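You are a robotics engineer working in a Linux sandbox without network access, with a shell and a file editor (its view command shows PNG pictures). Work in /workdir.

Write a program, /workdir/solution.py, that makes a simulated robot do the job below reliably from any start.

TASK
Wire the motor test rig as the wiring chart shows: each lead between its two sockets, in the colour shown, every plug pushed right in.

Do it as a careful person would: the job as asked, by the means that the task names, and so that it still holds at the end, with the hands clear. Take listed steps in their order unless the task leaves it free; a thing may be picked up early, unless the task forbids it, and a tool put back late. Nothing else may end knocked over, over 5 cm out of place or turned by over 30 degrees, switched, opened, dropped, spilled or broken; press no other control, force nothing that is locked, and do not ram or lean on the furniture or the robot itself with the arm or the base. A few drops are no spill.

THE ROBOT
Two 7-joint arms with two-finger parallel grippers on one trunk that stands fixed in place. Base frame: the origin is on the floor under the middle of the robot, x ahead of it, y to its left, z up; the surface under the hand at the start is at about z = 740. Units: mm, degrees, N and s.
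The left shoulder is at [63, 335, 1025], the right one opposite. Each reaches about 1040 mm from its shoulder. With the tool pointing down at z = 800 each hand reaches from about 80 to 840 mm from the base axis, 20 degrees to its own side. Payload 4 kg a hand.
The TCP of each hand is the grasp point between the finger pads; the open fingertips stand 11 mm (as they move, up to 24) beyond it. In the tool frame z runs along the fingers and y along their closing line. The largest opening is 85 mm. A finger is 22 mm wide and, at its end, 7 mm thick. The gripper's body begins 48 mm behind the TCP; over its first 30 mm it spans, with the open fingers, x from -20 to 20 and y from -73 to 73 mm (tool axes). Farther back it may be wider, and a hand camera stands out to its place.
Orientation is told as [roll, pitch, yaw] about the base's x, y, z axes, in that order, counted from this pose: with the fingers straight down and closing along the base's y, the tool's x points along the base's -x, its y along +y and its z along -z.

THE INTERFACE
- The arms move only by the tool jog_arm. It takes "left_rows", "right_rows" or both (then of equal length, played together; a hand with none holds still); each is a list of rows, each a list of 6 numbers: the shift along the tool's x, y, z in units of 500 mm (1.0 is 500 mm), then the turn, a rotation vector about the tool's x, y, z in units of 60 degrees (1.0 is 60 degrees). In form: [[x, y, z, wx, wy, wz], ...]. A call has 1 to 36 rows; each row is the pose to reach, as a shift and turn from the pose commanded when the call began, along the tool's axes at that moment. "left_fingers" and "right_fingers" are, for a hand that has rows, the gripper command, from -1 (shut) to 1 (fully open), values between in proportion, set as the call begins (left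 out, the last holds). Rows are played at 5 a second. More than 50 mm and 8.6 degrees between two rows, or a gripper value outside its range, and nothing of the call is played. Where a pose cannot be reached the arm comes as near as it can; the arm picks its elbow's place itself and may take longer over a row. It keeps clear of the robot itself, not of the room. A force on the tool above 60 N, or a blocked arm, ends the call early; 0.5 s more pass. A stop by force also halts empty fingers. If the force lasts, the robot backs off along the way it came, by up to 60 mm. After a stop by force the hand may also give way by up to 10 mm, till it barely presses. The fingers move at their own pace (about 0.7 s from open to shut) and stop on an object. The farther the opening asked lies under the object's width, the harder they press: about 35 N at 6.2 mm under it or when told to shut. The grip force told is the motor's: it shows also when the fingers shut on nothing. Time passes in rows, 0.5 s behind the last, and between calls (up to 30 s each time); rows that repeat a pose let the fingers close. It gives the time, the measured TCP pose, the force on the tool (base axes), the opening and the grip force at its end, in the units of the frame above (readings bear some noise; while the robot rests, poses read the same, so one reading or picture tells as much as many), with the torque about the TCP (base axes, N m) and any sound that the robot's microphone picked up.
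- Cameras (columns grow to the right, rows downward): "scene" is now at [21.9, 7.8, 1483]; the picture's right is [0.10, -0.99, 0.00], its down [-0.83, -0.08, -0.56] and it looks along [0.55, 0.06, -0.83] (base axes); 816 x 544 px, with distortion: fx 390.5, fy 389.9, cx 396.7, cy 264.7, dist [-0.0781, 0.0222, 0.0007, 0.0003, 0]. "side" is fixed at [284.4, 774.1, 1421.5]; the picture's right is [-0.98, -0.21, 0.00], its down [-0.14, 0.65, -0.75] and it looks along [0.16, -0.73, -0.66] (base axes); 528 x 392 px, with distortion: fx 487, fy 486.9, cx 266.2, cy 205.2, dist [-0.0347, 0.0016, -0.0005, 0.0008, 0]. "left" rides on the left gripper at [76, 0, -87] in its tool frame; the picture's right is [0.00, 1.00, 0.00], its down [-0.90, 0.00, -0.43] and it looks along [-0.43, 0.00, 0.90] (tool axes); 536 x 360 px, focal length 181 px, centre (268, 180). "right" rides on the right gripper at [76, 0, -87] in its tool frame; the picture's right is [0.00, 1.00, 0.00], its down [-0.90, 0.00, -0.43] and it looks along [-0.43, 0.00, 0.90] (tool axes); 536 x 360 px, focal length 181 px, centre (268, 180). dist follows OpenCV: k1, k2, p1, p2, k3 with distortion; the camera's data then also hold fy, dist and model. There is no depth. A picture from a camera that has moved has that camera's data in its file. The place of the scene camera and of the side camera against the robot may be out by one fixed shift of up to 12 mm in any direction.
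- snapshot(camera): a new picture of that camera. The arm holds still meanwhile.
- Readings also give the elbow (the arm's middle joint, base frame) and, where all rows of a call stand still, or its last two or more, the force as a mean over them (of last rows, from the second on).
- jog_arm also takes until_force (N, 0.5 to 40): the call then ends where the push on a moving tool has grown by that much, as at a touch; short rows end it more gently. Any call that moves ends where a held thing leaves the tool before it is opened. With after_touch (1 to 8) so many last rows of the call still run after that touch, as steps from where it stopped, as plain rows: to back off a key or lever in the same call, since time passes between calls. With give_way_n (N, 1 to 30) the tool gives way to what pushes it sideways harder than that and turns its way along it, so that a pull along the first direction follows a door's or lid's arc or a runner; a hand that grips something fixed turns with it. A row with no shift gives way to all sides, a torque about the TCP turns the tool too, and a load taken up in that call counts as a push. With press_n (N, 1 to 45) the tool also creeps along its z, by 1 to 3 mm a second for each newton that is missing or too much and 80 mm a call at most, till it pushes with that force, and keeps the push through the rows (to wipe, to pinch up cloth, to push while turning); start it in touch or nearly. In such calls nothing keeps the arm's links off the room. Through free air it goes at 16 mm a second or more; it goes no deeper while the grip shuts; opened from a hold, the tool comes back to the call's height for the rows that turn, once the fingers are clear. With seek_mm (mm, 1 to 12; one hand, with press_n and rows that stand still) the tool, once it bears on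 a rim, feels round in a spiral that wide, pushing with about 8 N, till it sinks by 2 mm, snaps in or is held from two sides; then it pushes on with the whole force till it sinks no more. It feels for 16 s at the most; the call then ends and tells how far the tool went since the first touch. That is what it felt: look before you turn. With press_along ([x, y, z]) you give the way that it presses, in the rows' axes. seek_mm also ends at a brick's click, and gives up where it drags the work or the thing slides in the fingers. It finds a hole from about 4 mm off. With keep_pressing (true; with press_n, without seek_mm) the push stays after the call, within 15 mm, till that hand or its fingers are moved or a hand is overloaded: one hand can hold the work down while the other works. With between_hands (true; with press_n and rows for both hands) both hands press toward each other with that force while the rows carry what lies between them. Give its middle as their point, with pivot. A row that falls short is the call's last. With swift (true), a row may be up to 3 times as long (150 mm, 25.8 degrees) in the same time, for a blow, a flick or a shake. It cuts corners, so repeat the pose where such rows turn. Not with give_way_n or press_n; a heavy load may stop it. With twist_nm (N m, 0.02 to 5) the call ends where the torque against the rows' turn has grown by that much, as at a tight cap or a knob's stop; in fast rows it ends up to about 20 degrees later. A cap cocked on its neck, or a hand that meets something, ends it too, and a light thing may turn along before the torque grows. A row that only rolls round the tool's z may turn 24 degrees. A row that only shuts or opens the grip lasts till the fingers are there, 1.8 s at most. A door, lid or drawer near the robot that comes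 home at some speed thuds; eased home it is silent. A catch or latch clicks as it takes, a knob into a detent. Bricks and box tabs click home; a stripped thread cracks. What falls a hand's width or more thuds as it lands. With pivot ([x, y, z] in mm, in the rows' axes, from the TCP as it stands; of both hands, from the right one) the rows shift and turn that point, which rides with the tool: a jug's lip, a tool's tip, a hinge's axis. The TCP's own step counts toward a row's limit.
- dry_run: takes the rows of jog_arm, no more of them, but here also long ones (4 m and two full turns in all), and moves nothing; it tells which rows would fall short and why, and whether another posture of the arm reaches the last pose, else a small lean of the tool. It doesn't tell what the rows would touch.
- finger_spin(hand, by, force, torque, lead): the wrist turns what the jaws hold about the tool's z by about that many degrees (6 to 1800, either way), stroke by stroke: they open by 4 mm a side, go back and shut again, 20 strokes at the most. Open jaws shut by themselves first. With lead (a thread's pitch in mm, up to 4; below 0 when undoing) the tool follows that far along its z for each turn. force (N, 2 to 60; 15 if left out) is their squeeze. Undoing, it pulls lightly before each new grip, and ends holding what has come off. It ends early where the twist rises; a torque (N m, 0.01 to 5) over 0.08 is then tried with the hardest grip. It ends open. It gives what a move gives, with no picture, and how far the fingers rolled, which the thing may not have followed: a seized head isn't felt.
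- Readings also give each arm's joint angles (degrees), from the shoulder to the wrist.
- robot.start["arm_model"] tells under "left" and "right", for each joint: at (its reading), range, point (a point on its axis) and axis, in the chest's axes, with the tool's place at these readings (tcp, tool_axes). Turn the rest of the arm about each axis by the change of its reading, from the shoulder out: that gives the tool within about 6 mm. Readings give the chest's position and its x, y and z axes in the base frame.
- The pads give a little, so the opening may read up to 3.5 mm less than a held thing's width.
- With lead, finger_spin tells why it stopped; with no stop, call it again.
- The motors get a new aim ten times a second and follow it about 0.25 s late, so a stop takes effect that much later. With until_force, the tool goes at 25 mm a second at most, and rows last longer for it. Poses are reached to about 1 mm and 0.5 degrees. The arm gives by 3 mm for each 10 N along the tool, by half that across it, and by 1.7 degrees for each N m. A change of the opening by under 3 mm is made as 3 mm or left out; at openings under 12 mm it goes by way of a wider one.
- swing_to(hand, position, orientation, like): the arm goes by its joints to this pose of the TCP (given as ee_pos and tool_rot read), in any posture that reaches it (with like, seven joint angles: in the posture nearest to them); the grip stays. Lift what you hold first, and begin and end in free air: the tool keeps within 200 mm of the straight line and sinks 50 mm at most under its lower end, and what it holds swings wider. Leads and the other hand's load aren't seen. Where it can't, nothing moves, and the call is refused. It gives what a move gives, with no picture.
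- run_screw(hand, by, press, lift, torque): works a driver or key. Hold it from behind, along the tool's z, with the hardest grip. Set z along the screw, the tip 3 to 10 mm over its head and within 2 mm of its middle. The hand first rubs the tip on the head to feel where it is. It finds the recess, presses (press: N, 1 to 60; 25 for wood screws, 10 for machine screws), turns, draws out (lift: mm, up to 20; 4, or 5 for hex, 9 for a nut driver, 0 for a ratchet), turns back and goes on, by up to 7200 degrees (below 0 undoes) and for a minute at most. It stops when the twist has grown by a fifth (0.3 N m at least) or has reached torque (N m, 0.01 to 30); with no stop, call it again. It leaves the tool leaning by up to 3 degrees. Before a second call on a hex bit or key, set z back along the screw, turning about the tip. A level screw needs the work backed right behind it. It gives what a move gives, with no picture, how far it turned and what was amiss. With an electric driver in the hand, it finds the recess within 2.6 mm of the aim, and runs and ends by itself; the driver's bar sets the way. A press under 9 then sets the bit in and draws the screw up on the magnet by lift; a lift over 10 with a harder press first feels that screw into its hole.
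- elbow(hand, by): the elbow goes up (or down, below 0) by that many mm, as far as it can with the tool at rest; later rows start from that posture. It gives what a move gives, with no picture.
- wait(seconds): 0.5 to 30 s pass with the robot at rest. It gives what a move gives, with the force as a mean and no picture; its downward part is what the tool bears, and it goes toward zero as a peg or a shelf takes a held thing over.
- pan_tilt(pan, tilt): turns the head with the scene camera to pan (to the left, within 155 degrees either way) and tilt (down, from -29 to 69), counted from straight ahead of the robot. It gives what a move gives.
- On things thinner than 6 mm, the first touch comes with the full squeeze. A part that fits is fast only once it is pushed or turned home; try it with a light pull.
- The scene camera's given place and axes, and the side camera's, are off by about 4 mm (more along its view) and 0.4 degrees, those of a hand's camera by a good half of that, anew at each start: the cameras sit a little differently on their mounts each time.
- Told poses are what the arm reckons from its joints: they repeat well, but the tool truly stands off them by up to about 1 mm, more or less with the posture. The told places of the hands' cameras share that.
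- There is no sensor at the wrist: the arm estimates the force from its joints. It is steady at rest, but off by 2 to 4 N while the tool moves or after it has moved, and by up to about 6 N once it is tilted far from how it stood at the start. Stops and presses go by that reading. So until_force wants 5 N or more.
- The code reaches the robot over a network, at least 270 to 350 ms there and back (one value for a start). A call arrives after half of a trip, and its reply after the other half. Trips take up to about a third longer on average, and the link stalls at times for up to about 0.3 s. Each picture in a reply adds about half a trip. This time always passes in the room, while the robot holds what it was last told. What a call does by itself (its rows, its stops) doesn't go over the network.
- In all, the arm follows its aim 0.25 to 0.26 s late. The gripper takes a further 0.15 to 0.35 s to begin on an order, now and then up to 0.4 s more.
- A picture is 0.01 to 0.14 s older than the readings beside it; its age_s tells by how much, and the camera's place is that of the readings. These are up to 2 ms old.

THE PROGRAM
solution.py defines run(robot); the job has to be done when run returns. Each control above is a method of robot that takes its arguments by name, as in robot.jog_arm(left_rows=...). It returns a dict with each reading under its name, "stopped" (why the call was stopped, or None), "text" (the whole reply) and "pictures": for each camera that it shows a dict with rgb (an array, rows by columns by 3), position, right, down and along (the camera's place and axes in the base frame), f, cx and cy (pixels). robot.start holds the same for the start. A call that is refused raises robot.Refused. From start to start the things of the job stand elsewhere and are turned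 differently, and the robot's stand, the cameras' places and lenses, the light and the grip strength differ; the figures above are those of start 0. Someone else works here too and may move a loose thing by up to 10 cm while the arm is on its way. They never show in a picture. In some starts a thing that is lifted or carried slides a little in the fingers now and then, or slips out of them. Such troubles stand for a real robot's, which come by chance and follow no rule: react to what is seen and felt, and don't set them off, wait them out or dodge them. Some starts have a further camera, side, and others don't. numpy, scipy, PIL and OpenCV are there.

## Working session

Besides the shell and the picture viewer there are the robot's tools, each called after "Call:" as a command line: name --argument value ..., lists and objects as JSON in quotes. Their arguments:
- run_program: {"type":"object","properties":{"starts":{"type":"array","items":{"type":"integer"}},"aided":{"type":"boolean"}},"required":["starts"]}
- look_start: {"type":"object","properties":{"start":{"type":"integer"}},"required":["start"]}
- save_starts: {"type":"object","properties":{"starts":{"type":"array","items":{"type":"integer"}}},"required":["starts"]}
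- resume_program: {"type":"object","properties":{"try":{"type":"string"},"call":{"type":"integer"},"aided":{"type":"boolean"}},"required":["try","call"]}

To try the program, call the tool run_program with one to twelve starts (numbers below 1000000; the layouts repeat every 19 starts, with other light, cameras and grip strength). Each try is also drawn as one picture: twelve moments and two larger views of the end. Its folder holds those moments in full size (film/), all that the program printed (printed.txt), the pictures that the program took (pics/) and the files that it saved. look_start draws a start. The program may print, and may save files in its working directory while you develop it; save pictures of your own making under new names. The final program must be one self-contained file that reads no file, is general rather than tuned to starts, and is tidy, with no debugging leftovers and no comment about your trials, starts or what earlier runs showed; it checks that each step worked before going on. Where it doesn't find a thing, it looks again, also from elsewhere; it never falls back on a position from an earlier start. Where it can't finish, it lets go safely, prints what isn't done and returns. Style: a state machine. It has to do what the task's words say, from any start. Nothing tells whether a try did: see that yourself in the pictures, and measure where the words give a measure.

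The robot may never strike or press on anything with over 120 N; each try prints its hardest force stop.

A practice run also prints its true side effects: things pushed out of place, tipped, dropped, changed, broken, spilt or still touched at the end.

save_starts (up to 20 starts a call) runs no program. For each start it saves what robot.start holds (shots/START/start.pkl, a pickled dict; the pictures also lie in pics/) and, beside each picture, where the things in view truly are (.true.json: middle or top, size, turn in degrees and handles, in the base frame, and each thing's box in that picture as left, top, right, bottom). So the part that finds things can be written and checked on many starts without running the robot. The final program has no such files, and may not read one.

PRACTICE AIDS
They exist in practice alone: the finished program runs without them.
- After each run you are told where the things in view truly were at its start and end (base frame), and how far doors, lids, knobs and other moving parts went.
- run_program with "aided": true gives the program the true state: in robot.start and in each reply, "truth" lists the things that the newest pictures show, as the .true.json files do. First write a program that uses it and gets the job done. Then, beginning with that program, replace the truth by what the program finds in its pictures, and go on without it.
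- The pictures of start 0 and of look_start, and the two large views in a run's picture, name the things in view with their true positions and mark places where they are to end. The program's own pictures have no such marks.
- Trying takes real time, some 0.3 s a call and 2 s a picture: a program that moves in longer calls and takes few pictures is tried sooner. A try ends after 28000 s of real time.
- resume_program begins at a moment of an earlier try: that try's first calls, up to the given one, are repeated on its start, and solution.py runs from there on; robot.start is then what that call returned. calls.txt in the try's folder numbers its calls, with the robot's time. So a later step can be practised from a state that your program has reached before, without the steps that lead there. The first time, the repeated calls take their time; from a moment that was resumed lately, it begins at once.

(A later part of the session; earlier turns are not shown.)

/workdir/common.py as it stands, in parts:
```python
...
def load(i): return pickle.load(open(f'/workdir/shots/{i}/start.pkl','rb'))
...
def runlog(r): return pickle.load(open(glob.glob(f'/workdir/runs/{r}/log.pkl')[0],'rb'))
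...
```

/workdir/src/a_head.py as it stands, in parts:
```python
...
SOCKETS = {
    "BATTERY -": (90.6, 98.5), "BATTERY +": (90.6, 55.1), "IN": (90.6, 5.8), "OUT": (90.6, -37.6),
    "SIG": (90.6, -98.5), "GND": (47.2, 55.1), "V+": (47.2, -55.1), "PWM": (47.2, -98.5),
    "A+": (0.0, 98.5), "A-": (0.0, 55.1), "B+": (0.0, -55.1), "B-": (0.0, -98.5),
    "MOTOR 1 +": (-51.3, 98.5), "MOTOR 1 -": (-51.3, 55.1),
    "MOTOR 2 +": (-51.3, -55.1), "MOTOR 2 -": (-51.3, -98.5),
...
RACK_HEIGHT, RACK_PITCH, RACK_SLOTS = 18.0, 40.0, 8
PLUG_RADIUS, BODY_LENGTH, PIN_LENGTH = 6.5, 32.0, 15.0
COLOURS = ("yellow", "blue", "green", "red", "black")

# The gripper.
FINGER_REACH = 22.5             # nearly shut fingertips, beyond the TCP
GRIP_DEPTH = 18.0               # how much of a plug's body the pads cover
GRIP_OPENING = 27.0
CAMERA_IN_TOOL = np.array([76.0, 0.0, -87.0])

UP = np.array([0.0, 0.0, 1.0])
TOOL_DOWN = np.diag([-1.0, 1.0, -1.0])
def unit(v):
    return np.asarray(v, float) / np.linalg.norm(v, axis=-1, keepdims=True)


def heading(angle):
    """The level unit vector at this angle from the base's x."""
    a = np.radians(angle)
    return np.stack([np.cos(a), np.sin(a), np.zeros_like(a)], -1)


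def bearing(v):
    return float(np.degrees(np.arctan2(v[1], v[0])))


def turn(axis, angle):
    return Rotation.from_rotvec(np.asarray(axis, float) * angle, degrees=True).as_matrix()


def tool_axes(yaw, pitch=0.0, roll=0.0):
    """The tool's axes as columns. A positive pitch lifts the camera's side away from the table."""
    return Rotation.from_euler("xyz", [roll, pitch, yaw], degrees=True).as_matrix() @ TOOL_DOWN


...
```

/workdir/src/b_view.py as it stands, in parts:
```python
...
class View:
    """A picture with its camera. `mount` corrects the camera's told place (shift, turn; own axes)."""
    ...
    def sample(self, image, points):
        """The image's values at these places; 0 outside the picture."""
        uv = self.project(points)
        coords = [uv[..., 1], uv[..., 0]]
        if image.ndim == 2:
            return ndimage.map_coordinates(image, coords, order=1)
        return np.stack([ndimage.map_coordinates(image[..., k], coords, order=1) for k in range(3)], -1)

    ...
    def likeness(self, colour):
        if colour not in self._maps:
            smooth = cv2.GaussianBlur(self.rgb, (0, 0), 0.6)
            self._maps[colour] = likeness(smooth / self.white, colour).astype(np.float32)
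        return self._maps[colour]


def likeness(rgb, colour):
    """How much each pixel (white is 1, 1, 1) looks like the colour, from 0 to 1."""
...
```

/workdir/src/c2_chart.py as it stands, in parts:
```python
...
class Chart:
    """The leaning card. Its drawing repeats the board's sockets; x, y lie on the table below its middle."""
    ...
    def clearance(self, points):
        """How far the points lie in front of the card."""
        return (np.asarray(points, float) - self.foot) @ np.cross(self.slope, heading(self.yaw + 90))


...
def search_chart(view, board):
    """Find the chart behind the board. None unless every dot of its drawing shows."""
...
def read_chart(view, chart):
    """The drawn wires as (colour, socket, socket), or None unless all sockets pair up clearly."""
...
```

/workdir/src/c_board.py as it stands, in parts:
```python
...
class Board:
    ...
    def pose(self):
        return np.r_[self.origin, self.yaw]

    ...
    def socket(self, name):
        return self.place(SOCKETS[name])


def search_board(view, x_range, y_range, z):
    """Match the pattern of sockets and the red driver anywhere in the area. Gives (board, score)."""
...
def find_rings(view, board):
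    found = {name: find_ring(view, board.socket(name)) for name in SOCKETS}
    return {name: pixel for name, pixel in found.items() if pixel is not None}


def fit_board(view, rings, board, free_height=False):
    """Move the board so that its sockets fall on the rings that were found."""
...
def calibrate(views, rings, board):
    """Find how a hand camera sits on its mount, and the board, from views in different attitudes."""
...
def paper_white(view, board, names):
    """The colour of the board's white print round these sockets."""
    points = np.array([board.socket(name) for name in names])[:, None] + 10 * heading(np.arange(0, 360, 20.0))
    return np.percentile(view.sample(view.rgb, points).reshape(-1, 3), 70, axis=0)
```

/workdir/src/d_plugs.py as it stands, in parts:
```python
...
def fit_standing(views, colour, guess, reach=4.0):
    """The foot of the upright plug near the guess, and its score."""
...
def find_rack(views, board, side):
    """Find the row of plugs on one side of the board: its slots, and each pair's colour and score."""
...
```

View /workdir/v/a.png

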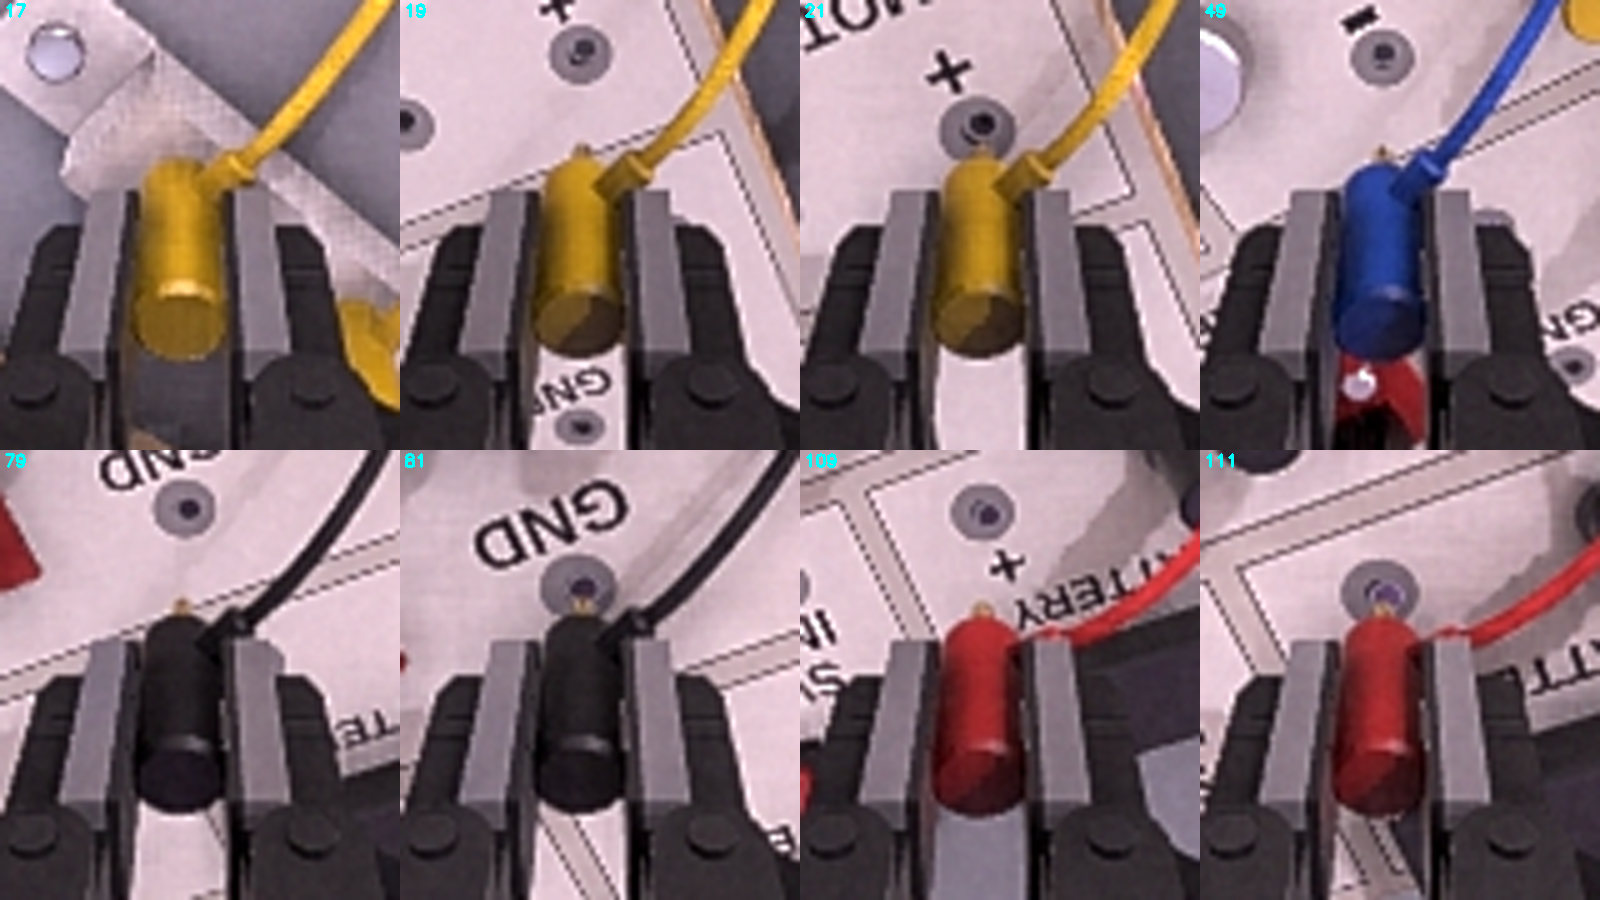

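```bash
cd /workdir && python3 - <<'EOF'
s=open('src/a_head.py').read()
s=s.replace('''def turn(axis''','''def wrap(angle):
    return (angle + 180.0) % 360.0 - 180.0


def turn(axis''')
s=s.replace('''GRIP_DEPTH = 18.0               # how much of a plug's body the pads cover
GRIP_OPENING = 27.0
CAMERA_IN_TOOL = np.array([76.0, 0.0, -87.0])
''','''PAD_POINT = 13.5                # where a plug's axis crosses the pads, beyond the TCP
GRIP_HEIGHT = 23.0              # and how far that lies above the foot of its body
GRIP_OPENING = 27.0
WRIST_LENGTH, ARM_REACH = 309.5, 712.0
HAND_CORNERS = np.array([[x, y, z] for x, y, z in ((11, 21, 22), (20, 66, -48), (-20, 66, -48), (100, 25, -80))
                         for y in (y, -y)], float)
''')
s=s.replace('''PLUG_RADIUS, BODY_LENGTH, PIN_LENGTH = 6.5, 32.0, 15.0
''','''PLUG_RADIUS, BODY_LENGTH, PIN_LENGTH = 6.5, 32.0, 15.0
CORD_HEIGHT = 8.0               # where the cord leaves the body, above its foot
''')
open('src/a_head.py','w').write(s)
EOF
cat > src/e_hand.py <<'EOF'
# ---------------------------------------------------------------------------------------- the arms

class Hand:
    """One arm with its gripper and camera."""

    def __init__(self, robot, name):
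        self.robot, self.name = robot, name
        self.side = 1 if name == "left" else -1
        self.shoulder = np.array([63.0, 335.0 * self.side, 1025.0])
        self.mount, self.white = np.zeros(6), None
        self.reply = robot.start
        self.settle()

    @property
    def position(self):
        return np.array(self.reply[self.name + "_ee_pos"], float)

    @property
    def axes(self):
        roll, pitch, yaw = self.reply[self.name + "_tool_rot"]
        return tool_axes(yaw, pitch, roll)

    @property
    def opening(self):
        return self.reply[self.name + "_opening"]

    def settle(self):
        """Take the measured pose as the commanded one, as the robot does after a stop."""
        self.aim = (self.position, self.axes)

    def wound(self, place, yaw):
        """How far the last joint is wound up with this yaw: it is at its ends near 0 and 360."""
        return (self.side * (yaw - bearing(place - self.shoulder))) % 360

    def stretch(self, place, axes):
        """How far the wrist would be beyond easy reach."""
        return np.linalg.norm(place - WRIST_LENGTH * axes[:, 2] - self.shoulder) - ARM_REACH

    def within_reach(self, place, axes):
        """The place, drawn toward the shoulder as far as needed."""
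        place = np.array(place, float)
        while self.stretch(place, axes) > 0:
            place[:2] -= 5 * unit((place - WRIST_LENGTH * axes[:, 2] - self.shoulder)[:2])
        return place

    def row_to(self, place, axes):
        origin, frame = self.aim
        angle = Rotation.from_matrix(frame.T @ axes).as_rotvec(degrees=True)
        return [float(v) for v in np.r_[frame.T @ (place - origin) / 500, angle / 60]]

    def jog(self, poses, opening=None, **options):
        """Play the poses as the rows of one call. True if the tool got to the last."""
        if opening is not None:
            options[self.name + "_fingers"] = float(np.clip(opening / 42.5 - 1, -1, 1))
        options[self.name + "_rows"] = [self.row_to(*pose) for pose in poses]
        self.reply = self.robot.jog_arm(**options)
        self.aim = poses[-1]
        arrived = not self.reply["stopped"] and "out of reach" not in self.reply["text"]
        if not arrived or "press_n" in options:
            self.settle()
        return arrived

    def move(self, *goals, step=35.0, **options):
        """Go in straight lines through the goals, each a place or (place, axes)."""
        poses, (p0, r0) = [], self.aim
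        for goal in goals:
            p1, r1 = goal if isinstance(goal, tuple) else (goal, r0)
            swing = Rotation.from_matrix(r0.T @ r1).as_rotvec(degrees=True)
            count = int(np.ceil(max(np.linalg.norm(p1 - p0) / step, np.linalg.norm(swing) / 7.5, 1e-6)))
            poses += [(p0 + (p1 - p0) * k / count, r0 @ turn(swing, k / count)) for k in range(1, count + 1)]
            p0, r0 = poses[-1]
        return all(self.jog(poses[k:k + 22], **options) for k in range(0, len(poses), 22))

    def route(self, place, axes, height):
        """Goals that lead to the pose at no less than this height, round the way the last joint allows."""
        start, now = self.aim
        angles = [Rotation.from_matrix(r @ TOOL_DOWN).as_euler("xyz", degrees=True) for r in (now, axes)]
        winding = 180 - self.reply[self.name + "_joint angles"][6]
        winding += wrap(self.wound(start, angles[0][2]) - winding)
        angles[0][2] = bearing(start - self.shoulder) + self.side * winding
        angles[1][2] = bearing(place - self.shoulder) + self.side * self.wound(place, angles[1][2])
        ends = [np.r_[p[:2], max(p[2], height)] for p in (start, place)]
        legs = int(abs(angles[1][2] - angles[0][2]) // 60) + 1
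        goals = []
        for share in np.linspace(0, 1, legs + 1):
            roll, pitch, yaw = angles[0] + share * (angles[1] - angles[0])
            goals.append((ends[0] + share * (ends[1] - ends[0]), tool_axes(yaw, pitch, roll)))
        return goals + [(np.array(place, float), axes)]

    def grip(self, opening):
        self.jog([self.aim], opening)

    def press(self, force, **options):
        self.jog([self.aim] * 2, press_n=force, press_along=[float(v) for v in -self.aim[1][2]], **options)

    def heard(self, sound):
        return any(line.startswith("heard") and sound in line for line in self.reply["text"].splitlines())

    def look(self):
        return View(self.robot.snapshot(camera=self.name)["pictures"][self.name], self.mount, self.white)


EOF
cat >> src/d_plugs.py <<'EOF'
def cord_bearing(view, colour, foot):
    """The way the cord leaves an upright plug, or None if it doesn't show."""
    angles = np.arange(0.0, 360.0, 5.0)
    rays = foot + CORD_HEIGHT * UP + heading(angles)[:, None] * np.arange(9.0, 24.0, 2.0)[:, None]
    aside = 4.5 * heading(angles + 90)[:, None]
    image = view.likeness(colour)
    ridge = view.sample(image, rays) - np.maximum(view.sample(image, rays + aside), view.sample(image, rays - aside))
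    score = np.clip(ridge, 0, None).mean(1)
    return float(angles[np.argmax(score)]) if score.max() > 0.25 else None


EOF
cat > src/v2_main.py <<'EOF'
class Plug:
    def __init__(s, hand, colour, foot, socket, second):
        s.hand, s.colour, s.foot, s.socket, s.second = hand, colour, foot, socket, second

def locate(view,board):
    x,y,z=board.origin
    b,s=search_board(view,(x-190,x+170),(y-180,y+180),z)
    rings=find_rings(view,b)
    if len(rings)>=3:
        b=fit_board(view,rings,b,True); rings=find_rings(view,b)
    return b,rings

def grip_place(foot, axes):
    return foot + GRIP_HEIGHT * UP - PAD_POINT * axes[:, 2]

def plan(h, chart, foot, socket, spin):
    best=None
    for pitch in range(0,-31,-3):
        for yaw in range(-20,111,5):
            for slack in (0,-10,10,-20,20):
                yg, yi = h.side*yaw, h.side*(yaw+slack)+spin
                cost=0.5*abs(pitch)+0.3*abs(slack)+0.02*abs(h.side*yi-60)
                for f,y in ((foot,yg),(socket,yi)):
                    R=tool_axes(y,pitch); p=grip_place(f,R)
                    w=h.wound(p,y)
                    cost+=3*max(0,35-w,w-140)+2*max(0,h.stretch(np.r_[p[:2],socket[2]+95],R))
                    cost+=3*max(0,14-chart.clearance(p+HAND_CORNERS@R.T).min())
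                if best is None or cost<best[0]: best=(cost,yg,yi,pitch)
    return best

def park(h):
    h.move(*h.route(np.array([350,h.side*480.,1030]),tool_axes(h.side*80),1000))

def run(robot):
    hands={n:Hand(robot,n) for n in ('left','right')}
    for h in hands.values(): park(h)
    scene=View(robot.snapshot(camera='scene')['pictures']['scene'])
    board,s=search_board(scene,(200,950),(-500,500),775)
    chart=search_chart(scene,board); wires=read_chart(scene,chart); print(wires, chart.foot, chart.yaw)
    for h in hands.values():
        sd=h.side; c=board.origin; views=[]; rings=[]
        for off,yaw,pitch,roll in [((20,175,130),90,0,0),((40,120,130),30,0,0),((10,30,90),45,20,0),((30,40,80),70,0,20)]:
            R=tool_axes(sd*yaw,pitch,sd*roll); p=h.within_reach(c+np.multiply(off,[1,sd,1]),R)
            h.move(*h.route(p,R,c[2]+(150 if not views else 80))); v=h.look(); b,r=locate(v,board); views.append(v); rings.append(r); print(b.pose.round(1),len(r))
        h.mount,board=calibrate(views,rings,b); print('mount',h.mount.round(2),board.pose.round(2))
        h.white=paper_white(views[1],board,rings[1]); print(h.white)
        for v in views: v.white=h.white
        slots,colours,scores=find_rack(views[:1],board,sd); print(slots.round(1),colours,scores.round(2))
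        top=board.origin[2]
        for k in range(8):
            col=colours[k//2]
            if min(scores[k//2*2:k//2*2+2])<0.3: print('skip',k); continue
            w=[w for w in wires if w[0]==col and SOCKETS[w[1]][1]*sd>0][0]
            ss=sorted(w[1:],key=lambda n:(round(SOCKETS[n][0]),-sd*SOCKETS[n][1])); name=ss[k%2]
            print('=====',h.name,k,col,name)
            sock=board.socket(name); want=board.yaw+sd*115
            cost,yg,yi,pitch=plan(h,chart,slots[k],sock,sd*(0 if k%2 else 25))
            Rg=tool_axes(yg,pitch)
            h.move(*h.route(grip_place(slots[k],Rg)+[0,0,45]+15*heading(yg),Rg,top+75),opening=GRIP_OPENING)
            v=h.look(); foot,s=fit_standing([v],col,slots[k]); cb=cord_bearing(v,col,foot); print('plug',foot.round(2),(foot-slots[k]).round(2),round(s,2),'cord',cb)
            if s<0.4: print('MISSING'); continue
            spin=float(np.clip(wrap(want-cb),-45,45)) if cb is not None else sd*(0 if k%2 else 25)
            cost,yg,yi,pitch=plan(h,chart,foot,sock,spin); print('plan',round(cost,1),yg,round(yi),pitch)
            Rg=tool_axes(yg,pitch); g=grip_place(foot,Rg)
            h.move((g+[0,0,28],Rg),g,step=15)
            h.grip(0)
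            tip=h.axes.T@(foot-[0,0,PIN_LENGTH]-h.position); print('tip',tip.round(2)); tip[1]=0
            Ri=tool_axes(yi,pitch); over=sock-Ri@tip
            if not h.move(h.aim[0]+[0,0,25],np.r_[h.aim[0][:2],over[2]+44],(over+[0,0,44],Ri),step=20) or h.opening<8:
                print('LOST'); h.look(); h.move(h.aim[0]+[0,0,60],opening=60); h.look(); continue
            v=h.look()
            r=find_rings(v,board); b2=fit_board(v,r,board) if len(r)>=2 else board; print('board',len(r),name in r,(b2.pose-board.pose).round(2)); 
            over=b2.socket(name)-Ri@tip
            h.move(over+[0,0,4],step=12); v=h.look()
            r=find_rings(v,b2); b2=fit_board(v,r,b2) if len(r)>=2 else b2; print('board',len(r),(b2.pose-board.pose).round(2)); 
            over=b2.socket(name)-h.axes@tip; err=over-h.position; print('err',err.round(2))
            goal=h.aim[0]+err
            h.move(goal+[0,0,2],goal-[0,0,8],step=2,until_force=6)
            print('touch',(h.position-over).round(2))
            h.press(24,seek_mm=4); snap=h.heard('snap')
            print('RESULT',name,snap,(h.position-over).round(2),(h.axes.T@(h.position-over)).round(2))
            if not snap:
                h.look(); h.press(27); snap=h.heard('snap')
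                print('AGAIN',name,snap,(h.position-over).round(2)); h.look()
            h.grip(GRIP_OPENING); h.move(h.aim[0]+[0,0,50])
            if not snap:
                h.look(); R=tool_axes(yi,pitch); p=b2.socket(name)+[0,0,32]-FINGER_REACH*R[:,2]
                h.move(p+[0,0,20],opening=0); h.grip(0); h.move(p-[0,0,3],step=3,until_force=6); print('top touch',(h.position-p).round(2))
                h.press(28); print('TOP',name,h.heard('snap'),(h.position-p).round(2)); h.move(p+[0,0,35]); h.look()
        R=tool_axes(sd*90); h.move(*h.route(h.within_reach(c+[0,sd*175,130],R),R,top+100)); h.look()
        park(h)
    robot.snapshot(camera='scene')
EOF
cat > mk.sh <<'EOF'
#!/bin/bash
# usage: mk.sh parts...
cd /workdir/src; cat a_head.py b_view.py c_board.py c2_chart.py d_plugs.py e_hand.py "$@" > ../solution.py
EOF
chmod +x mk.sh; ./mk.sh v2_main.py dev.py; python3 - <<'EOF'
import time
from solution import *
from common import *
class R: start=load(0)
h=Hand(R,'left')
ch=Chart(900,0,740,-14)
t=time.time(); print(plan(h,ch,np.array([806,80,758.]),np.array([760,-90,775.]),25),time.time()-t)
g=h.route(np.array([350,480.,1030]),tool_axes(80),1000)
for p,r in g: print(p,Rotation.from_matrix(r@TOOL_DOWN).as_euler('xyz',degrees=True))
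EOF
grep -h -o "out of reach.*" runs/*/printed.txt | sort | uniq -c | head; python3 -c "
from common import *
L=runlog('005_start2')
n=0
for l in L:
    if 'out of reach' in l[2]['text'] and n<2: n+=1; print([x for x in l[2]['text'].split('\n') if 'reach' in x])
"
```

```text
(np.float64(55.23699221770608), 5, 10, -30) 0.17595648765563965
[ 552.1  371.5 1011.5] [0.1 0.  0.1]
[ 511.68  393.2  1015.2 ] [ 8.00000000e-02  1.27222187e-14 -5.59200000e+01]
[ 471.26  414.9  1018.9 ] [ 6.0000e-02  0.0000e+00 -1.1194e+02]
[ 430.84  436.6  1022.6 ] [ 4.00000000e-02 -1.27222187e-14 -1.67960000e+02]
[ 390.42  458.3  1026.3 ] [2.0000e-02 0.0000e+00 1.3602e+02]
[ 350.  480. 1030.] [ 0.  0. 80.]
[ 350.  480. 1030.] [ 0.  0. 80.]
      1 out of reach, approached as far as the arm can: row 1 (row 1: joint 7 at its end
      3 out of reach, approached as far as the arm can: row 2 (row 2: joint 7 at its end
      1 out of reach, approached as far as the arm can: row 3 (row 3: joint 6, 7 at its
      1 out of reach, approached as far as the arm can: row 3 (row 3: joint 6, 7 at its 
      1 out of reach, approached as far as the arm can: row 4 (row 4: joint 7 at its en
      1 out of reach, approached as far as the arm can: row 4 (row 4: joint 7 at its end
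      1 out of reach, approached as far as the arm can: row 5 (row 5: joint 7 at its en
      2 out of reach, approached as far as the arm can: row 5 (row 5: joint 7 at its end
      1 out of reach, approached as far as the arm can: row 6 (row 6: joint 7 at its en
      1 out of reach, approached as far as the arm can: row 7 (row 7: joint 6, 7 at its
['left hand out of reach, approached as far as the arm can: row 5 (row 5: joint 7 at its end (1 is at the shoulder); short by 11.0 mm and 8.0 degrees)']
['left hand out of reach, approached as far as the arm can: row 3 (row 3: joint 6, 7 at its end (1 is at the shoulder); short by 27.0 mm and 6.0 degrees)']
```

Call:
run_program --starts '[2,3,4,6,7,8,9,10,11,12,13,14]' --aided true

```text
start 2: the program ran to its end; ended at 647 s after 338 calls; force stops 0; side effects: none; picture: runs/006_start2/film.png
truly, at the start (base frame, mm): yellow lead middle [496.0, 183.0, 748.0]; yellow plug middle [476.0, 80.0, 766.0], turned 90.0 degrees; yellow plug middle [516.0, 80.0, 766.0], turned 90.0 degrees; blue lead middle [576.0, 183.0, 748.0]; blue plug middle [556.0, 80.0, 766.0], turned 90.0 degrees; blue plug middle [596.0, 80.0, 766.0], turned 90.0 degrees; black lead middle [656.0, 183.0, 748.0]; black plug middle [636.0, 80.0, 766.0], turned 90.0 degrees; black plug middle [676.0, 80.0, 766.0], turned 90.0 degrees; red lead middle [736.0, 183.0, 748.0]; red plug middle [716.0, 80.0, 766.0], turned 90.0 degrees; red plug middle [756.0, 80.0, 766.0], turned 90.0 degrees; yellow lead middle [496.0, -372.0, 748.0]; yellow plug middle [476.0, -270.0, 766.0], turned -90.0 degrees; yellow plug middle [516.0, -270.0, 766.0], turned -90.0 degrees; blue lead middle [576.0, -373.0, 748.0]
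truly, at the end (base frame, mm): yellow lead middle [587.0, 103.0, 762.0]; yellow plug middle [499.0, 49.0, 746.0], turned 33.0 degrees; yellow plug middle [572.0, -4.0, 789.0], turned 86.0 degrees; blue lead middle [574.0, 60.0, 773.0]; blue plug middle [525.0, -31.0, 781.0], turned 70.0 degrees; blue plug middle [624.0, -45.0, 781.0], turned 96.0 degrees; black lead middle [583.0, 43.0, 775.0]; black plug middle [604.0, -62.0, 781.0], turned 100.0 degrees; black plug middle [674.0, -4.0, 783.0], turned 135.0 degrees; red lead middle [607.0, 5.0, 792.0]; red plug middle [681.0, -40.0, 780.0], turned 128.0 degrees; red plug middle [649.0, -103.0, 781.0], turned 106.0 degrees; yellow lead middle [520.0, -278.0, 766.0]; yellow plug middle [515.0, -202.0, 783.0], turned -118.0 degrees; yellow plug middle [569.0, -159.0, 783.0], turned -111.0 degrees; blue lead middle [509.0, -276.0, 763.0]
9 {'right_fingers': -1.0} 
  #319 612.4 r [613.9, -156.4, 815.6] [-0.7, 0.3, -62.5] F [1.3, 0.1, 0.3] o 0.0 j7 78 {'until_force': 6} 
top touch [ -3.35   2.38 -12.78]
  #320 613.7 r [614.4, -156.6, 803.3] [-0.7, 0.3, -62.5] F [0.6, 0.2, 0.4] o 0.0 j7 78 {'press_n': 28, 'press_along': [-0.00523596383141958, -0.0, 0.9999862922474269]} 
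TOP V+ False [ -2.85   2.18 -25.08]
  #321 614.9 r [617.6, -159.2, 864.0] [-0.6, 0.4, -62.6] F [1.4, -1.0, 0.0] o 0.0 j7 80  
  #322 snapshot {'camera': 'right'} 
===== right 7 red OUT
  #323 618.5 r [764.0, -281.6, 838.1] [0.1, -3.0, -59.9] F [1.5, 1.0, 0.4] o 26.9 j7 106 {'right_fingers': -0.3647058823529412} 
  #324 snapshot {'camera': 'right'} 
plug [ 757.76 -268.95  756.63] [ 0.02  0.14 -0.  ] 0.71 cord 190.0
plan 2.1 -75 -30 -3
  #325 621.0 r [757.7, -268.8, 793.2] [0.1, -3.1, -75.0] F [1.4, -0.1, -0.9] o 26.9 j7 88  
  #326 622.6 r [756.6, -268.2, 792.9] [-0.1, -3.0, -75.0] F [-0.4, -0.5, -0.2] o 12.9 j7 88 {'right_fingers': -1.0} 
tip [ 1.66  1.01 51.25]
  #327 626.1 r [659.2, -142.3, 870.4] [0.1, -2.9, -30.1] F [0.9, -1.0, -0.5] o 12.9 j7 111  
  #328 snapshot {'camera': 'right'} 
board 2 True [ 0.3  -0.83  0.04  0.26]
  #329 628.3 r [660.0, -142.7, 828.9] [0.0, -2.7, -30.2] F [0.1, -1.1, -0.1] o 12.9 j7 110  
  #330 snapshot {'camera': 'right'} 
board 1 [ 0.3  -0.83  0.04  0.26]
err [ 0.41  0.43 -3.96]
  #331 631.4 r [660.2, -141.9, 822.2] [0.0, -2.7, -30.2] F [0.1, -0.6, 0.1] o 12.9 j7 110 {'until_force': 6} stopped in row 7 (right hand): the force on the tool changed by as much as was asked; the 
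touch [-0.21  0.37 -2.74]
  #332 636.3 r [661.1, -143.8, 807.7] [0.2, -2.3, -30.4] F [1.8, 0.3, -0.4] o 12.9 j7 110 {'press_n': 24, 'press_along': [0.04710645070964267, -1.734723475976807e-18, 0.9988898749619701], 'seek_mm': 4} the right tool went since the first touch: [0.6, -1.9, -14.5] | heard: snap | stopped in row 2 (right hand): it sank and bears again, or is held from two sides; the com
RESULT OUT True [  0.69  -1.53 -17.24] [-0.67 -1.03 17.28]
  #333 637.9 r [661.1, -143.5, 808.1] [0.2, -2.3, -30.4] F [1.7, 1.2, 0.5] o 26.2 j7 110 {'right_fingers': -0.3647058823529412} 
  #334 639.2 r [661.4, -144.0, 858.0] [0.2, -2.3, -30.4] F [0.8, -0.5, -0.1] o 26.9 j7 112  
  #335 642.0 r [571.0, -278.2, 903.9] [0.0, 0.0, -90.0] F [1.5, -0.4, -1.1] o 26.9 j7 67  
  #336 snapshot {'camera': 'right'} 
  #337 646.0 r [350.2, -480.3, 1030.1] [0.0, 0.0, -80.0] F [1.6, -0.1, -0.8] o 26.9 j7 124  
  #338 snapshot {'camera': 'scene'}

start 3: the program ran to its end; ended at 389 s after 214 calls; force stops 0; side effects: none; picture: runs/006_start3/film.png
truly, at the start (base frame, mm): yellow lead middle [446.0, 333.0, 748.0]; yellow plug middle [426.0, 230.0, 766.0], turned 90.0 degrees; yellow plug middle [466.0, 230.0, 766.0], turned 90.0 degrees; blue lead middle [526.0, 333.0, 748.0]; blue plug middle [506.0, 230.0, 766.0], turned 90.0 degrees; blue plug middle [546.0, 230.0, 766.0], turned 90.0 degrees; black lead middle [606.0, 333.0, 748.0]; black plug middle [586.0, 230.0, 766.0], turned 90.0 degrees; black plug middle [626.0, 230.0, 766.0], turned 90.0 degrees; red lead middle [686.0, 333.0, 748.0]; red plug middle [666.0, 230.0, 766.0], turned 90.0 degrees; red plug middle [706.0, 230.0, 766.0], turned 90.0 degrees; yellow lead middle [446.0, -222.0,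 748.0]; yellow plug middle [426.0, -120.0, 766.0], turned -90.0 degrees; yellow plug middle [466.0, -120.0, 766.0], turned -90.0 degrees; blue lead middle [526.0, -223.0, 748.0]
truly, at the end (base frame, mm): yellow lead middle [490.0, 242.0, 762.0]; yellow plug middle [508.0, 148.0, 783.0], turned 117.0 degrees; yellow plug middle [560.0, 151.0, 783.0], turned 114.0 degrees; blue lead middle [505.0, 204.0, 769.0]; blue plug middle [510.0, 104.0, 783.0], turned 116.0 degrees; blue plug middle [562.0, 107.0, 783.0], turned 117.0 degrees; black lead middle [568.0, 215.0, 769.0]; black plug middle [610.0, 109.0, 783.0], turned 118.0 degrees; black plug middle [652.0, 156.0, 783.0], turned 120.0 degrees; red lead middle [620.0, 205.0, 779.0]; red plug middle [654.0, 112.0, 783.0], turned 116.0 degrees; red plug middle [670.0, 116.0, 804.0], turned 119.0 degrees; yellow lead middle [547.0, -125.0, 767.0]; yellow plug middle [519.0, -52.0, 783.0], turned -111.0 degrees; yellow plug middle [568.0, -5.0, 783.0], turned -53.0 degrees; blue lead middle [520.0, -127.0, 762.0]
-6.236894237381181e-19, -1.179594259023498e-18, 0.9999999999999999], 'seek_mm': 4} the right tool went since the first touch: [0.7, 0.2, -10.4] | heard: snap | stopped in row 2 (right hand): it sank and bears again, or is held from two sides; the com
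RESULT V+ True [  1.6   -0.57 -16.68] [-1.28  1.23 16.67]
  #197 358.6 r [616.2, -2.7, 808.7] [-0.3, 0.1, -61.9] F [0.9, 0.1, 0.6] o 27.5 j7 80 {'right_fingers': -0.3647058823529412} 
  #198 359.9 r [616.2, -2.3, 858.8] [-0.3, 0.2, -61.9] F [2.1, -1.4, 2.2] o 27.5 j7 80  
===== right 7 red OUT
  #199 362.3 r [713.2, -134.4, 837.8] [0.0, 0.1, -60.2] F [1.9, -0.1, 0.3] o 27.5 j7 97 {'right_fingers': -0.3647058823529412} 
  #200 snapshot {'camera': 'right'} 
plug [ 704.88 -120.43  757.02] [-0.36  0.65 -0.  ] 0.85 cord 235.0
plan 0.0 -75 -62 0
  #201 364.9 r [704.9, -120.2, 792.8] [0.0, 0.0, -74.8] F [1.8, -1.4, 0.2] o 27.5 j7 81  
  #202 366.5 r [705.4, -120.2, 793.1] [0.0, 0.0, -74.8] F [2.6, -1.5, 0.3] o 12.8 j7 82 {'right_fingers': -1.0} 
tip [-0.09 -0.56 51.08]
  #203 370.0 r [657.4, 17.4, 869.2] [-0.1, 0.1, -61.9] F [2.0, -1.7, 0.3] o 12.8 j7 84  
  #204 snapshot {'camera': 'right'} 
board 3 True [-0.02  0.13  0.15  0.05]
  #205 372.3 r [657.2, 17.9, 828.6] [-0.1, 0.1, -61.9] F [2.4, -0.9, 1.0] o 12.8 j7 83  
  #206 snapshot {'camera': 'right'} 
board 1 [-0.02  0.13  0.15  0.05]
err [-0.29  0.06 -3.35]
  #207 375.1 r [657.5, 18.4, 824.0] [-0.1, 0.1, -61.9] F [0.8, -1.8, 2.0] o 12.8 j7 83 {'until_force': 6} stopped in row 6 (right hand): the force on the tool changed by as much as was asked; the 
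touch [ 0.59  0.44 -1.25]
  #208 378.4 r [659.7, 17.3, 808.9] [-0.3, -0.3, -61.8] F [1.4, 0.6, -0.3] o 12.8 j7 83 {'press_n': 24, 'press_along': [-0.001745328365898309, 0.001745325707611866, 0.9999969538288953], 'seek_mm': 4} the right tool went since the first touch: [2.0, -0.9, -15.1] | heard: snap | stopped in row 2 (right hand): it sank and bears again, or is held from two sides; the com
RESULT OUT True [  2.79  -0.66 -16.35] [-1.81  2.24 16.35]
  #209 379.9 r [659.6, 17.3, 808.7] [-0.4, -0.3, -61.7] F [0.8, 0.1, -0.6] o 27.5 j7 83 {'right_fingers': -0.3647058823529412} 
  #210 381.3 r [659.7, 17.7, 857.4] [-0.4, -0.3, -61.7] F [1.5, 0.6, 0.8] o 27.5 j7 84  
  #211 383.6 r [564.3, -124.9, 904.7] [-0.2, -0.2, -90.0] F [2.4, -0.7, 1.6] o 27.5 j7 61  
  #212 snapshot {'camera': 'right'} 
  #213 388.3 r [350.7, -479.9, 1030.9] [-0.2, 0.1, -80.0] F [1.7, -0.8, 0.2] o 27.5 j7 127  
  #214 snapshot {'camera': 'scene'}

start 4: the program ran to its end; ended at 558 s after 288 calls; force stops 0; side effects: wr red3 b is still touched; wr red3 lead is still touched; picture: runs/006_start4/film.png
truly, at the start (base frame, mm): yellow lead middle [496.0, 283.0, 748.0]; yellow plug middle [476.0, 180.0, 766.0], turned 90.0 degrees; yellow plug middle [516.0, 180.0, 766.0], turned 90.0 degrees; blue lead middle [576.0, 283.0, 748.0]; blue plug middle [556.0, 180.0, 766.0], turned 90.0 degrees; blue plug middle [596.0, 180.0, 766.0], turned 90.0 degrees; black lead middle [656.0, 283.0, 748.0]; black plug middle [636.0, 180.0, 766.0], turned 90.0 degrees; black plug middle [676.0, 180.0, 766.0], turned 90.0 degrees; red lead middle [736.0, 283.0, 748.0]; red plug middle [716.0, 180.0, 766.0], turned 90.0 degrees; red plug middle [756.0, 180.0, 766.0], turned 90.0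 degrees; yellow lead middle [496.0, -272.0, 748.0]; yellow plug middle [476.0, -170.0, 766.0], turned -90.0 degrees; yellow plug middle [516.0, -170.0, 766.0], turned -90.0 degrees; blue lead middle [576.0, -273.0, 748.0]
truly, at the end (base frame, mm): yellow lead middle [509.0, 220.0, 756.0]; yellow plug middle [558.0, 128.0, 781.0], turned 96.0 degrees; yellow plug middle [533.0, 182.0, 765.0], turned 15.0 degrees; blue lead middle [500.0, 244.0, 758.0]; blue plug middle [474.0, 160.0, 757.0], turned 95.0 degrees; blue plug middle [580.0, 162.0, 760.0], turned 151.0 degrees; black lead middle [717.0, 169.0, 769.0]; black plug middle [637.0, 98.0, 781.0], turned 78.0 degrees; black plug middle [705.0, 153.0, 758.0], turned -64.0 degrees; red lead middle [386.0, 383.0, 878.0]; red plug middle [469.0, 255.0, 757.0], turned 117.0 degrees; red plug middle [350.0, 479.0, 1002.0], turned 163.0 degrees; yellow lead middle [545.0, -158.0, 764.0]; yellow plug middle [543.0, -82.0, 782.0], turned -118.0 degrees; yellow plug middle [597.0, -41.0, 783.0], turned -117.0 degrees; blue lead middle [535.0, -159.0, 766.0]
.2, -1.3, 2.5] o 12.8 j7 85 {'press_n': 24, 'press_along': [-8.364548185947506e-19, -4.798181653354077e-19, 1.0000000000000002], 'seek_mm': 4} the right tool went since the first touch: [0.1, -0.1, -10.8] | heard: snap | stopped in row 2 (right hand): it sank and bears again, or is held from two sides; the com
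RESULT V+ True [  1.72  -0.77 -16.35] [-1.59  1.   16.35]
  #271 526.6 r [645.7, -45.0, 808.3] [0.1, 0.1, -58.1] F [-1.1, -1.0, 1.6] o 26.4 j7 85 {'right_fingers': -0.3647058823529412} 
  #272 527.9 r [645.9, -44.9, 857.5] [0.1, 0.1, -58.1] F [-0.5, 1.3, 0.5] o 26.8 j7 86  
===== right 7 red OUT
  #273 530.5 r [766.0, -182.2, 837.5] [-0.2, -6.0, -45.0] F [-1.1, -1.1, 0.0] o 26.8 j7 115 {'right_fingers': -0.3647058823529412} 
  #274 snapshot {'camera': 'right'} 
plug [ 756.33 -170.48  756.86] [0.54 1.46 0.  ] 0.86 cord 210.0
plan 3.9 -45 -13 -6
  #275 532.7 r [756.3, -169.7, 793.5] [-0.2, -6.0, -45.0] F [-1.8, -0.3, 0.3] o 26.8 j7 112  
  #276 534.2 r [756.1, -169.6, 793.2] [-0.2, -6.0, -44.9] F [-2.0, -0.5, 0.0] o 12.8 j7 112 {'right_fingers': -1.0} 
tip [ 4.59 -0.29 51.14]
  #277 537.7 r [687.7, -29.1, 868.7] [0.1, -6.0, -13.3] F [-0.9, -0.6, 1.4] o 12.8 j7 129  
  #278 snapshot {'camera': 'right'} 
board 8 True [ 0.1   0.16  0.11 -0.03]
  #279 539.9 r [687.6, -29.2, 828.4] [0.2, -5.9, -13.3] F [-0.8, -0.9, 2.3] o 12.8 j7 128  
  #280 snapshot {'camera': 'right'} 
board 6 [-0.01  0.58  0.23 -0.01]
err [-0.19  0.63 -2.97]
  #281 542.4 r [689.7, -28.9, 820.5] [0.3, -6.3, -13.4] F [1.9, 0.7, 4.7] o 12.8 j7 127 {'until_force': 6} 
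touch [ 2.29 -0.33 -4.93]
  #282 546.0 r [690.5, -28.8, 809.3] [-0.1, -5.4, -13.2] F [0.1, -0.1, 1.7] o 12.8 j7 128 {'press_n': 24, 'press_along': [0.10452846326765348, -6.171913251933802e-18, 0.9945218953682733], 'seek_mm': 4} the right tool went since the first touch: [0.8, 0.3, -10.5] | heard: snap | stopped in row 2 (right hand): it sank and bears again, or is held from two sides; the com
RESULT OUT True [  3.09  -0.23 -16.13] [-1.53  0.52 16.35]
  #283 547.6 r [690.4, -28.7, 809.3] [-0.1, -5.3, -13.2] F [-0.1, -0.2, 1.2] o 26.4 j7 128 {'right_fingers': -0.3647058823529412} 
  #284 548.9 r [690.5, -28.5, 858.6] [-0.1, -5.3, -13.1] F [-0.7, -1.3, 0.8] o 26.8 j7 130  
  #285 552.5 r [607.4, -167.9, 903.6] [-0.1, 0.1, -89.9] F [-0.8, -0.7, -0.3] o 26.8 j7 66  
  #286 snapshot {'camera': 'right'} 
  #287 557.0 r [351.3, -480.3, 1030.8] [-0.1, 0.0, -80.0] F [-0.2, -1.0, 1.2] o 26.8 j7 127  
  #288 snapshot {'camera': 'scene'}

start 6: the program ran to its end; ended at 476 s after 258 calls; force stops 0; side effects: none; picture: runs/006_start6/film.png
truly, at the start (base frame, mm): yellow lead middle [496.0, 283.0, 748.0]; yellow plug middle [476.0, 180.0, 766.0], turned 90.0 degrees; yellow plug middle [516.0, 180.0, 766.0], turned 90.0 degrees; blue lead middle [576.0, 283.0, 748.0]; blue plug middle [556.0, 180.0, 766.0], turned 90.0 degrees; blue plug middle [596.0, 180.0, 766.0], turned 90.0 degrees; black lead middle [656.0, 283.0, 748.0]; black plug middle [636.0, 180.0, 766.0], turned 90.0 degrees; black plug middle [676.0, 180.0, 766.0], turned 90.0 degrees; red lead middle [736.0, 283.0, 748.0]; red plug middle [716.0, 180.0, 766.0], turned 90.0 degrees; red plug middle [756.0, 180.0, 766.0], turned 90.0 degrees; yellow lead middle [496.0, -272.0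, 748.0]; yellow plug middle [476.0, -170.0, 766.0], turned -90.0 degrees; yellow plug middle [516.0, -170.0, 766.0], turned -90.0 degrees; blue lead middle [576.0, -273.0, 748.0]
truly, at the end (base frame, mm): yellow lead middle [511.0, 198.0, 761.0]; yellow plug middle [522.0, 103.0, 781.0], turned 106.0 degrees; yellow plug middle [562.0, 105.0, 783.0], turned 90.0 degrees; blue lead middle [510.0, 158.0, 767.0]; blue plug middle [513.0, 58.0, 783.0], turned 117.0 degrees; blue plug middle [564.0, 61.0, 783.0], turned 116.0 degrees; black lead middle [571.0, 169.0, 769.0]; black plug middle [612.0, 63.0, 783.0], turned 117.0 degrees; black plug middle [654.0, 109.0, 783.0], turned 121.0 degrees; red lead middle [646.0, 137.0, 783.0]; red plug middle [656.0, 65.0, 783.0], turned 115.0 degrees; red plug middle [659.0, 15.0, 783.0], turned 121.0 degrees; yellow lead middle [528.0, -172.0, 770.0]; yellow plug middle [520.0, -98.0, 783.0], turned -115.0 degrees; yellow plug middle [570.0, -51.0, 783.0], turned -116.0 degrees; blue lead middle [518.0, -161.0, 771.0]
.001745325707611866, 0.9999969538288951], 'seek_mm': 4} the right tool went since the first touch: [-0.2, -2.7, -15.4] | heard: snap | stopped in row 2 (right hand): it sank and bears again, or is held from two sides; the com
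RESULT V+ True [ -0.21  -2.91 -16.49] [-2.54 -1.6  16.47]
  #241 444.6 r [619.4, -49.9, 808.1] [0.1, 0.2, -62.3] F [-2.3, 0.1, 0.7] o 26.7 j7 78 {'right_fingers': -0.3647058823529412} 
  #242 445.8 r [619.0, -49.9, 857.7] [0.1, 0.2, -62.2] F [-0.8, 0.3, -0.7] o 26.7 j7 79  
===== right 7 red OUT
  #243 448.4 r [768.4, -177.1, 838.5] [0.1, -6.1, -39.8] F [-1.3, -0.7, -1.0] o 26.7 j7 119 {'right_fingers': -0.3647058823529412} 
  #244 snapshot {'camera': 'right'} 
plug [ 757.95 -168.05  757.22] [ 0.26  0.6  -0.  ] 0.9 cord 215.0
plan 5.2 -40 -7 -6
  #245 450.6 r [756.7, -167.9, 792.8] [0.0, -6.1, -39.8] F [-1.0, 0.7, 0.7] o 26.7 j7 116  
  #246 452.3 r [756.4, -167.2, 793.4] [-0.4, -6.0, -39.9] F [-2.9, -1.9, 1.0] o 12.9 j7 116 {'right_fingers': -1.0} 
tip [ 3.62  0.7  51.08]
  #247 455.9 r [658.8, -27.1, 869.9] [-0.3, -6.3, -7.3] F [-0.5, -1.2, 0.7] o 12.9 j7 130  
  #248 snapshot {'camera': 'right'} 
board 2 True [ 0.27  0.55 -0.19 -0.07]
  #249 457.9 r [659.7, -26.3, 828.4] [-0.3, -6.2, -7.4] F [-1.3, -0.5, 0.6] o 12.9 j7 128  
  #250 snapshot {'camera': 'right'} 
board 3 [ 0.23  0.53  0.03 -0.1 ]
err [-0.53 -0.11 -2.98]
  #251 460.8 r [659.6, -27.0, 822.6] [-0.3, -6.4, -7.4] F [-0.8, -0.8, 1.4] o 12.9 j7 128 {'until_force': 6} stopped in row 6 (right hand): the force on the tool changed by as much as was asked; the 
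touch [ 0.43 -0.59 -2.82]
  #252 464.5 r [659.4, -27.7, 808.7] [-0.8, -6.4, -7.5] F [-1.8, -0.4, 2.4] o 12.9 j7 127 {'press_n': 24, 'press_along': [0.11146893220632549, 0.005203332881549981, 0.9937542968358454], 'seek_mm': 4} the right tool went since the first touch: [0.0, -0.1, -11.0] | heard: snap | stopped in row 2 (right hand): it sank and bears again, or is held from two sides; the com
RESULT OUT True [  0.23  -1.29 -16.72] [ 1.47 -1.02 16.67]
  #253 465.9 r [659.3, -27.6, 808.8] [-0.8, -6.4, -7.5] F [-1.7, 0.2, 0.9] o 26.4 j7 127 {'right_fingers': -0.3647058823529412} 
  #254 467.1 r [660.7, -26.6, 858.8] [-0.8, -6.4, -7.5] F [-0.8, 0.3, -0.7] o 26.7 j7 129  
  #255 470.7 r [569.6, -169.4, 904.2] [-0.3, 0.0, -90.2] F [-1.1, 0.6, -1.1] o 26.7 j7 64  
  #256 snapshot {'camera': 'right'} 
  #257 475.0 r [351.0, -479.6, 1032.5] [-0.2, 0.0, -80.0] F [-0.2, 1.1, -1.2] o 26.7 j7 126  
  #258 snapshot {'camera': 'scene'}

start 7: the program ran to its end; ended at 640 s after 318 calls; force stops 0; side effects: none; picture: runs/006_start7/film.png
truly, at the start (base frame, mm): yellow lead middle [496.0, 333.0, 748.0]; yellow plug middle [476.0, 230.0, 766.0], turned 90.0 degrees; yellow plug middle [516.0, 230.0, 766.0], turned 90.0 degrees; blue lead middle [576.0, 333.0, 748.0]; blue plug middle [556.0, 230.0, 766.0], turned 90.0 degrees; blue plug middle [596.0, 230.0, 766.0], turned 90.0 degrees; black lead middle [656.0, 333.0, 748.0]; black plug middle [636.0, 230.0, 766.0], turned 90.0 degrees; black plug middle [676.0, 230.0, 766.0], turned 90.0 degrees; red lead middle [736.0, 333.0, 748.0]; red plug middle [716.0, 230.0, 766.0], turned 90.0 degrees; red plug middle [756.0, 230.0, 766.0], turned 90.0 degrees; yellow lead middle [496.0, -222.0, 748.0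]; yellow plug middle [476.0, -120.0, 766.0], turned -90.0 degrees; yellow plug middle [516.0, -120.0, 766.0], turned -90.0 degrees; blue lead middle [576.0, -223.0, 748.0]
truly, at the end (base frame, mm): yellow lead middle [541.0, 262.0, 759.0]; yellow plug middle [548.0, 169.0, 783.0], turned 112.0 degrees; yellow plug middle [600.0, 164.0, 783.0], turned 122.0 degrees; blue lead middle [551.0, 213.0, 771.0]; blue plug middle [569.0, 106.0, 781.0], turned 110.0 degrees; blue plug middle [596.0, 120.0, 783.0], turned 96.0 degrees; black lead middle [614.0, 224.0, 768.0]; black plug middle [643.0, 115.0, 783.0], turned 115.0 degrees; black plug middle [691.0, 155.0, 783.0], turned 110.0 degrees; red lead middle [643.0, 171.0, 777.0]; red plug middle [707.0, 112.0, 780.0], turned 147.0 degrees; red plug middle [682.0, 61.0, 783.0], turned 104.0 degrees; yellow lead middle [526.0, -118.0, 765.0]; yellow plug middle [529.0, -30.0, 789.0], turned -109.0 degrees; yellow plug middle [535.0, -5.0, 781.0], turned -80.0 degrees; blue lead middle [517.0, -88.0, 784.0]
.8, -0.5, 9.2] o 14.8 j7 121 {'right_fingers': -1.0} 
tip [ 7.89  3.56 46.35]
  #297 594.2 r [679.6, 15.4, 852.6] [-0.5, -9.1, -10.3] F [-1.8, -1.7, 1.6] o 12.8 j7 127  
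  #298 snapshot {'camera': 'right'} 
board 5 True [ 0.75 -0.3  -0.21 -0.05]
  #299 596.4 r [679.7, 15.4, 818.2] [-0.4, -9.2, -10.5] F [-3.4, -0.8, 9.6] o 12.8 j7 126  
  #300 snapshot {'camera': 'right'} 
board 5 [ 0.73 -0.38 -0.05 -0.05]
err [-0.02  2.49  1.43]
  #301 599.2 r [680.5, 17.1, 818.3] [-0.5, -9.4, -10.6] F [-0.1, -0.1, 1.9] o 12.8 j7 126 {'until_force': 6} stopped in row 7 (right hand): the force on the tool changed by as much as was asked; the 
touch [ 0.82 -0.79 -1.33]
  #302 616.6 r [680.6, 15.9, 817.1] [0.1, -9.4, -8.8] F [-0.6, 3.3, 7.9] o 12.8 j7 127 {'press_n': 24, 'press_along': [0.16332596224162227, 0.008609356989970725, 0.9865345959620815], 'seek_mm': 4} the right tool went since the first touch: [0.9, -1.4, -1.1]
RESULT OUT False [ 0.92 -1.99 -2.53] [-0.79 -1.83  2.69]
  #303 snapshot {'camera': 'right'} 
  #304 618.4 r [680.5, 16.0, 816.8] [0.1, -9.6, -10.0] F [-5.6, -0.4, 20.7] o 12.8 j7 126 {'press_n': 27, 'press_along': [0.16332596224162227, -0.0017218923786582532, 0.9865706589720196]} 
AGAIN OUT False [ 0.82 -1.89 -2.83]
  #305 snapshot {'camera': 'right'} 
  #306 621.1 r [680.1, 15.9, 817.3] [0.1, -9.7, -10.0] F [-0.4, -0.2, 1.2] o 26.8 j7 126 {'right_fingers': -0.3647058823529412} 
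  #307 622.4 r [680.3, 12.7, 849.7] [-0.5, -8.9, -9.9] F [0.3, 0.8, 0.7] o 26.8 j7 128  
  #308 snapshot {'camera': 'right'} 
  #309 624.4 r [675.2, 13.8, 830.1] [-0.5, -8.9, -9.9] F [0.5, -0.3, 1.6] o 0.0 j7 126 {'right_fingers': -1.0} 
  #310 625.5 r [675.1, 13.9, 830.2] [-0.4, -8.9, -9.9] F [0.6, -0.2, 1.5] o 0.0 j7 126 {'right_fingers': -1.0} 
  #311 627.9 r [675.9, 15.0, 810.4] [-0.3, -9.0, -9.9] F [-1.1, 0.8, 5.8] o 0.0 j7 126 {'until_force': 6} 
top touch [  0.11  -3.27 -16.44]
  #312 629.2 r [676.8, 16.1, 810.5] [0.1, -9.4, -9.9] F [-5.0, -0.8, 18.9] o 0.0 j7 126 {'press_n': 28, 'press_along': [0.16676874671610226, -0.0017208868521624721, 0.9859945353130425]} 
TOP OUT False [  1.01  -2.17 -16.34]
  #313 630.4 r [674.6, 16.7, 846.1] [-0.4, -8.9, -9.9] F [-0.3, 1.3, 0.3] o 0.0 j7 127  
  #314 snapshot {'camera': 'right'} 
  #315 634.5 r [587.3, -114.2, 888.7] [-0.8, -0.3, -90.1] F [0.0, 0.4, 0.3] o 0.0 j7 61  
  #316 snapshot {'camera': 'right'} 
  #317 639.5 r [348.3, -479.8, 1021.4] [-0.5, -0.2, -80.0] F [-0.6, -0.2, 0.3] o 0.0 j7 127  
  #318 snapshot {'camera': 'scene'}

start 8: the program ran to its end; ended at 402 s after 224 calls; force stops 0; side effects: none; picture: runs/006_start8/film.png
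truly, at the start (base frame, mm): yellow lead middle [396.0, 383.0, 748.0]; yellow plug middle [376.0, 280.0, 766.0], turned 90.0 degrees; yellow plug middle [416.0, 280.0, 766.0], turned 90.0 degrees; blue lead middle [476.0, 383.0, 748.0]; blue plug middle [456.0, 280.0, 766.0], turned 90.0 degrees; blue plug middle [496.0, 280.0, 766.0], turned 90.0 degrees; black lead middle [556.0, 383.0, 748.0]; black plug middle [536.0, 280.0, 766.0], turned 90.0 degrees; black plug middle [576.0, 280.0, 766.0], turned 90.0 degrees; red lead middle [636.0, 383.0, 748.0]; red plug middle [616.0, 280.0, 766.0], turned 90.0 degrees; red plug middle [656.0, 280.0, 766.0], turned 90.0 degrees; yellow lead middle [396.0, -172.0, 748.0]; yellow plug middle [376.0, -70.0, 766.0], turned -90.0 degrees; yellow plug middle [416.0, -70.0, 766.0], turned -90.0 degrees; blue lead middle [476.0, -173.0, 748.0]
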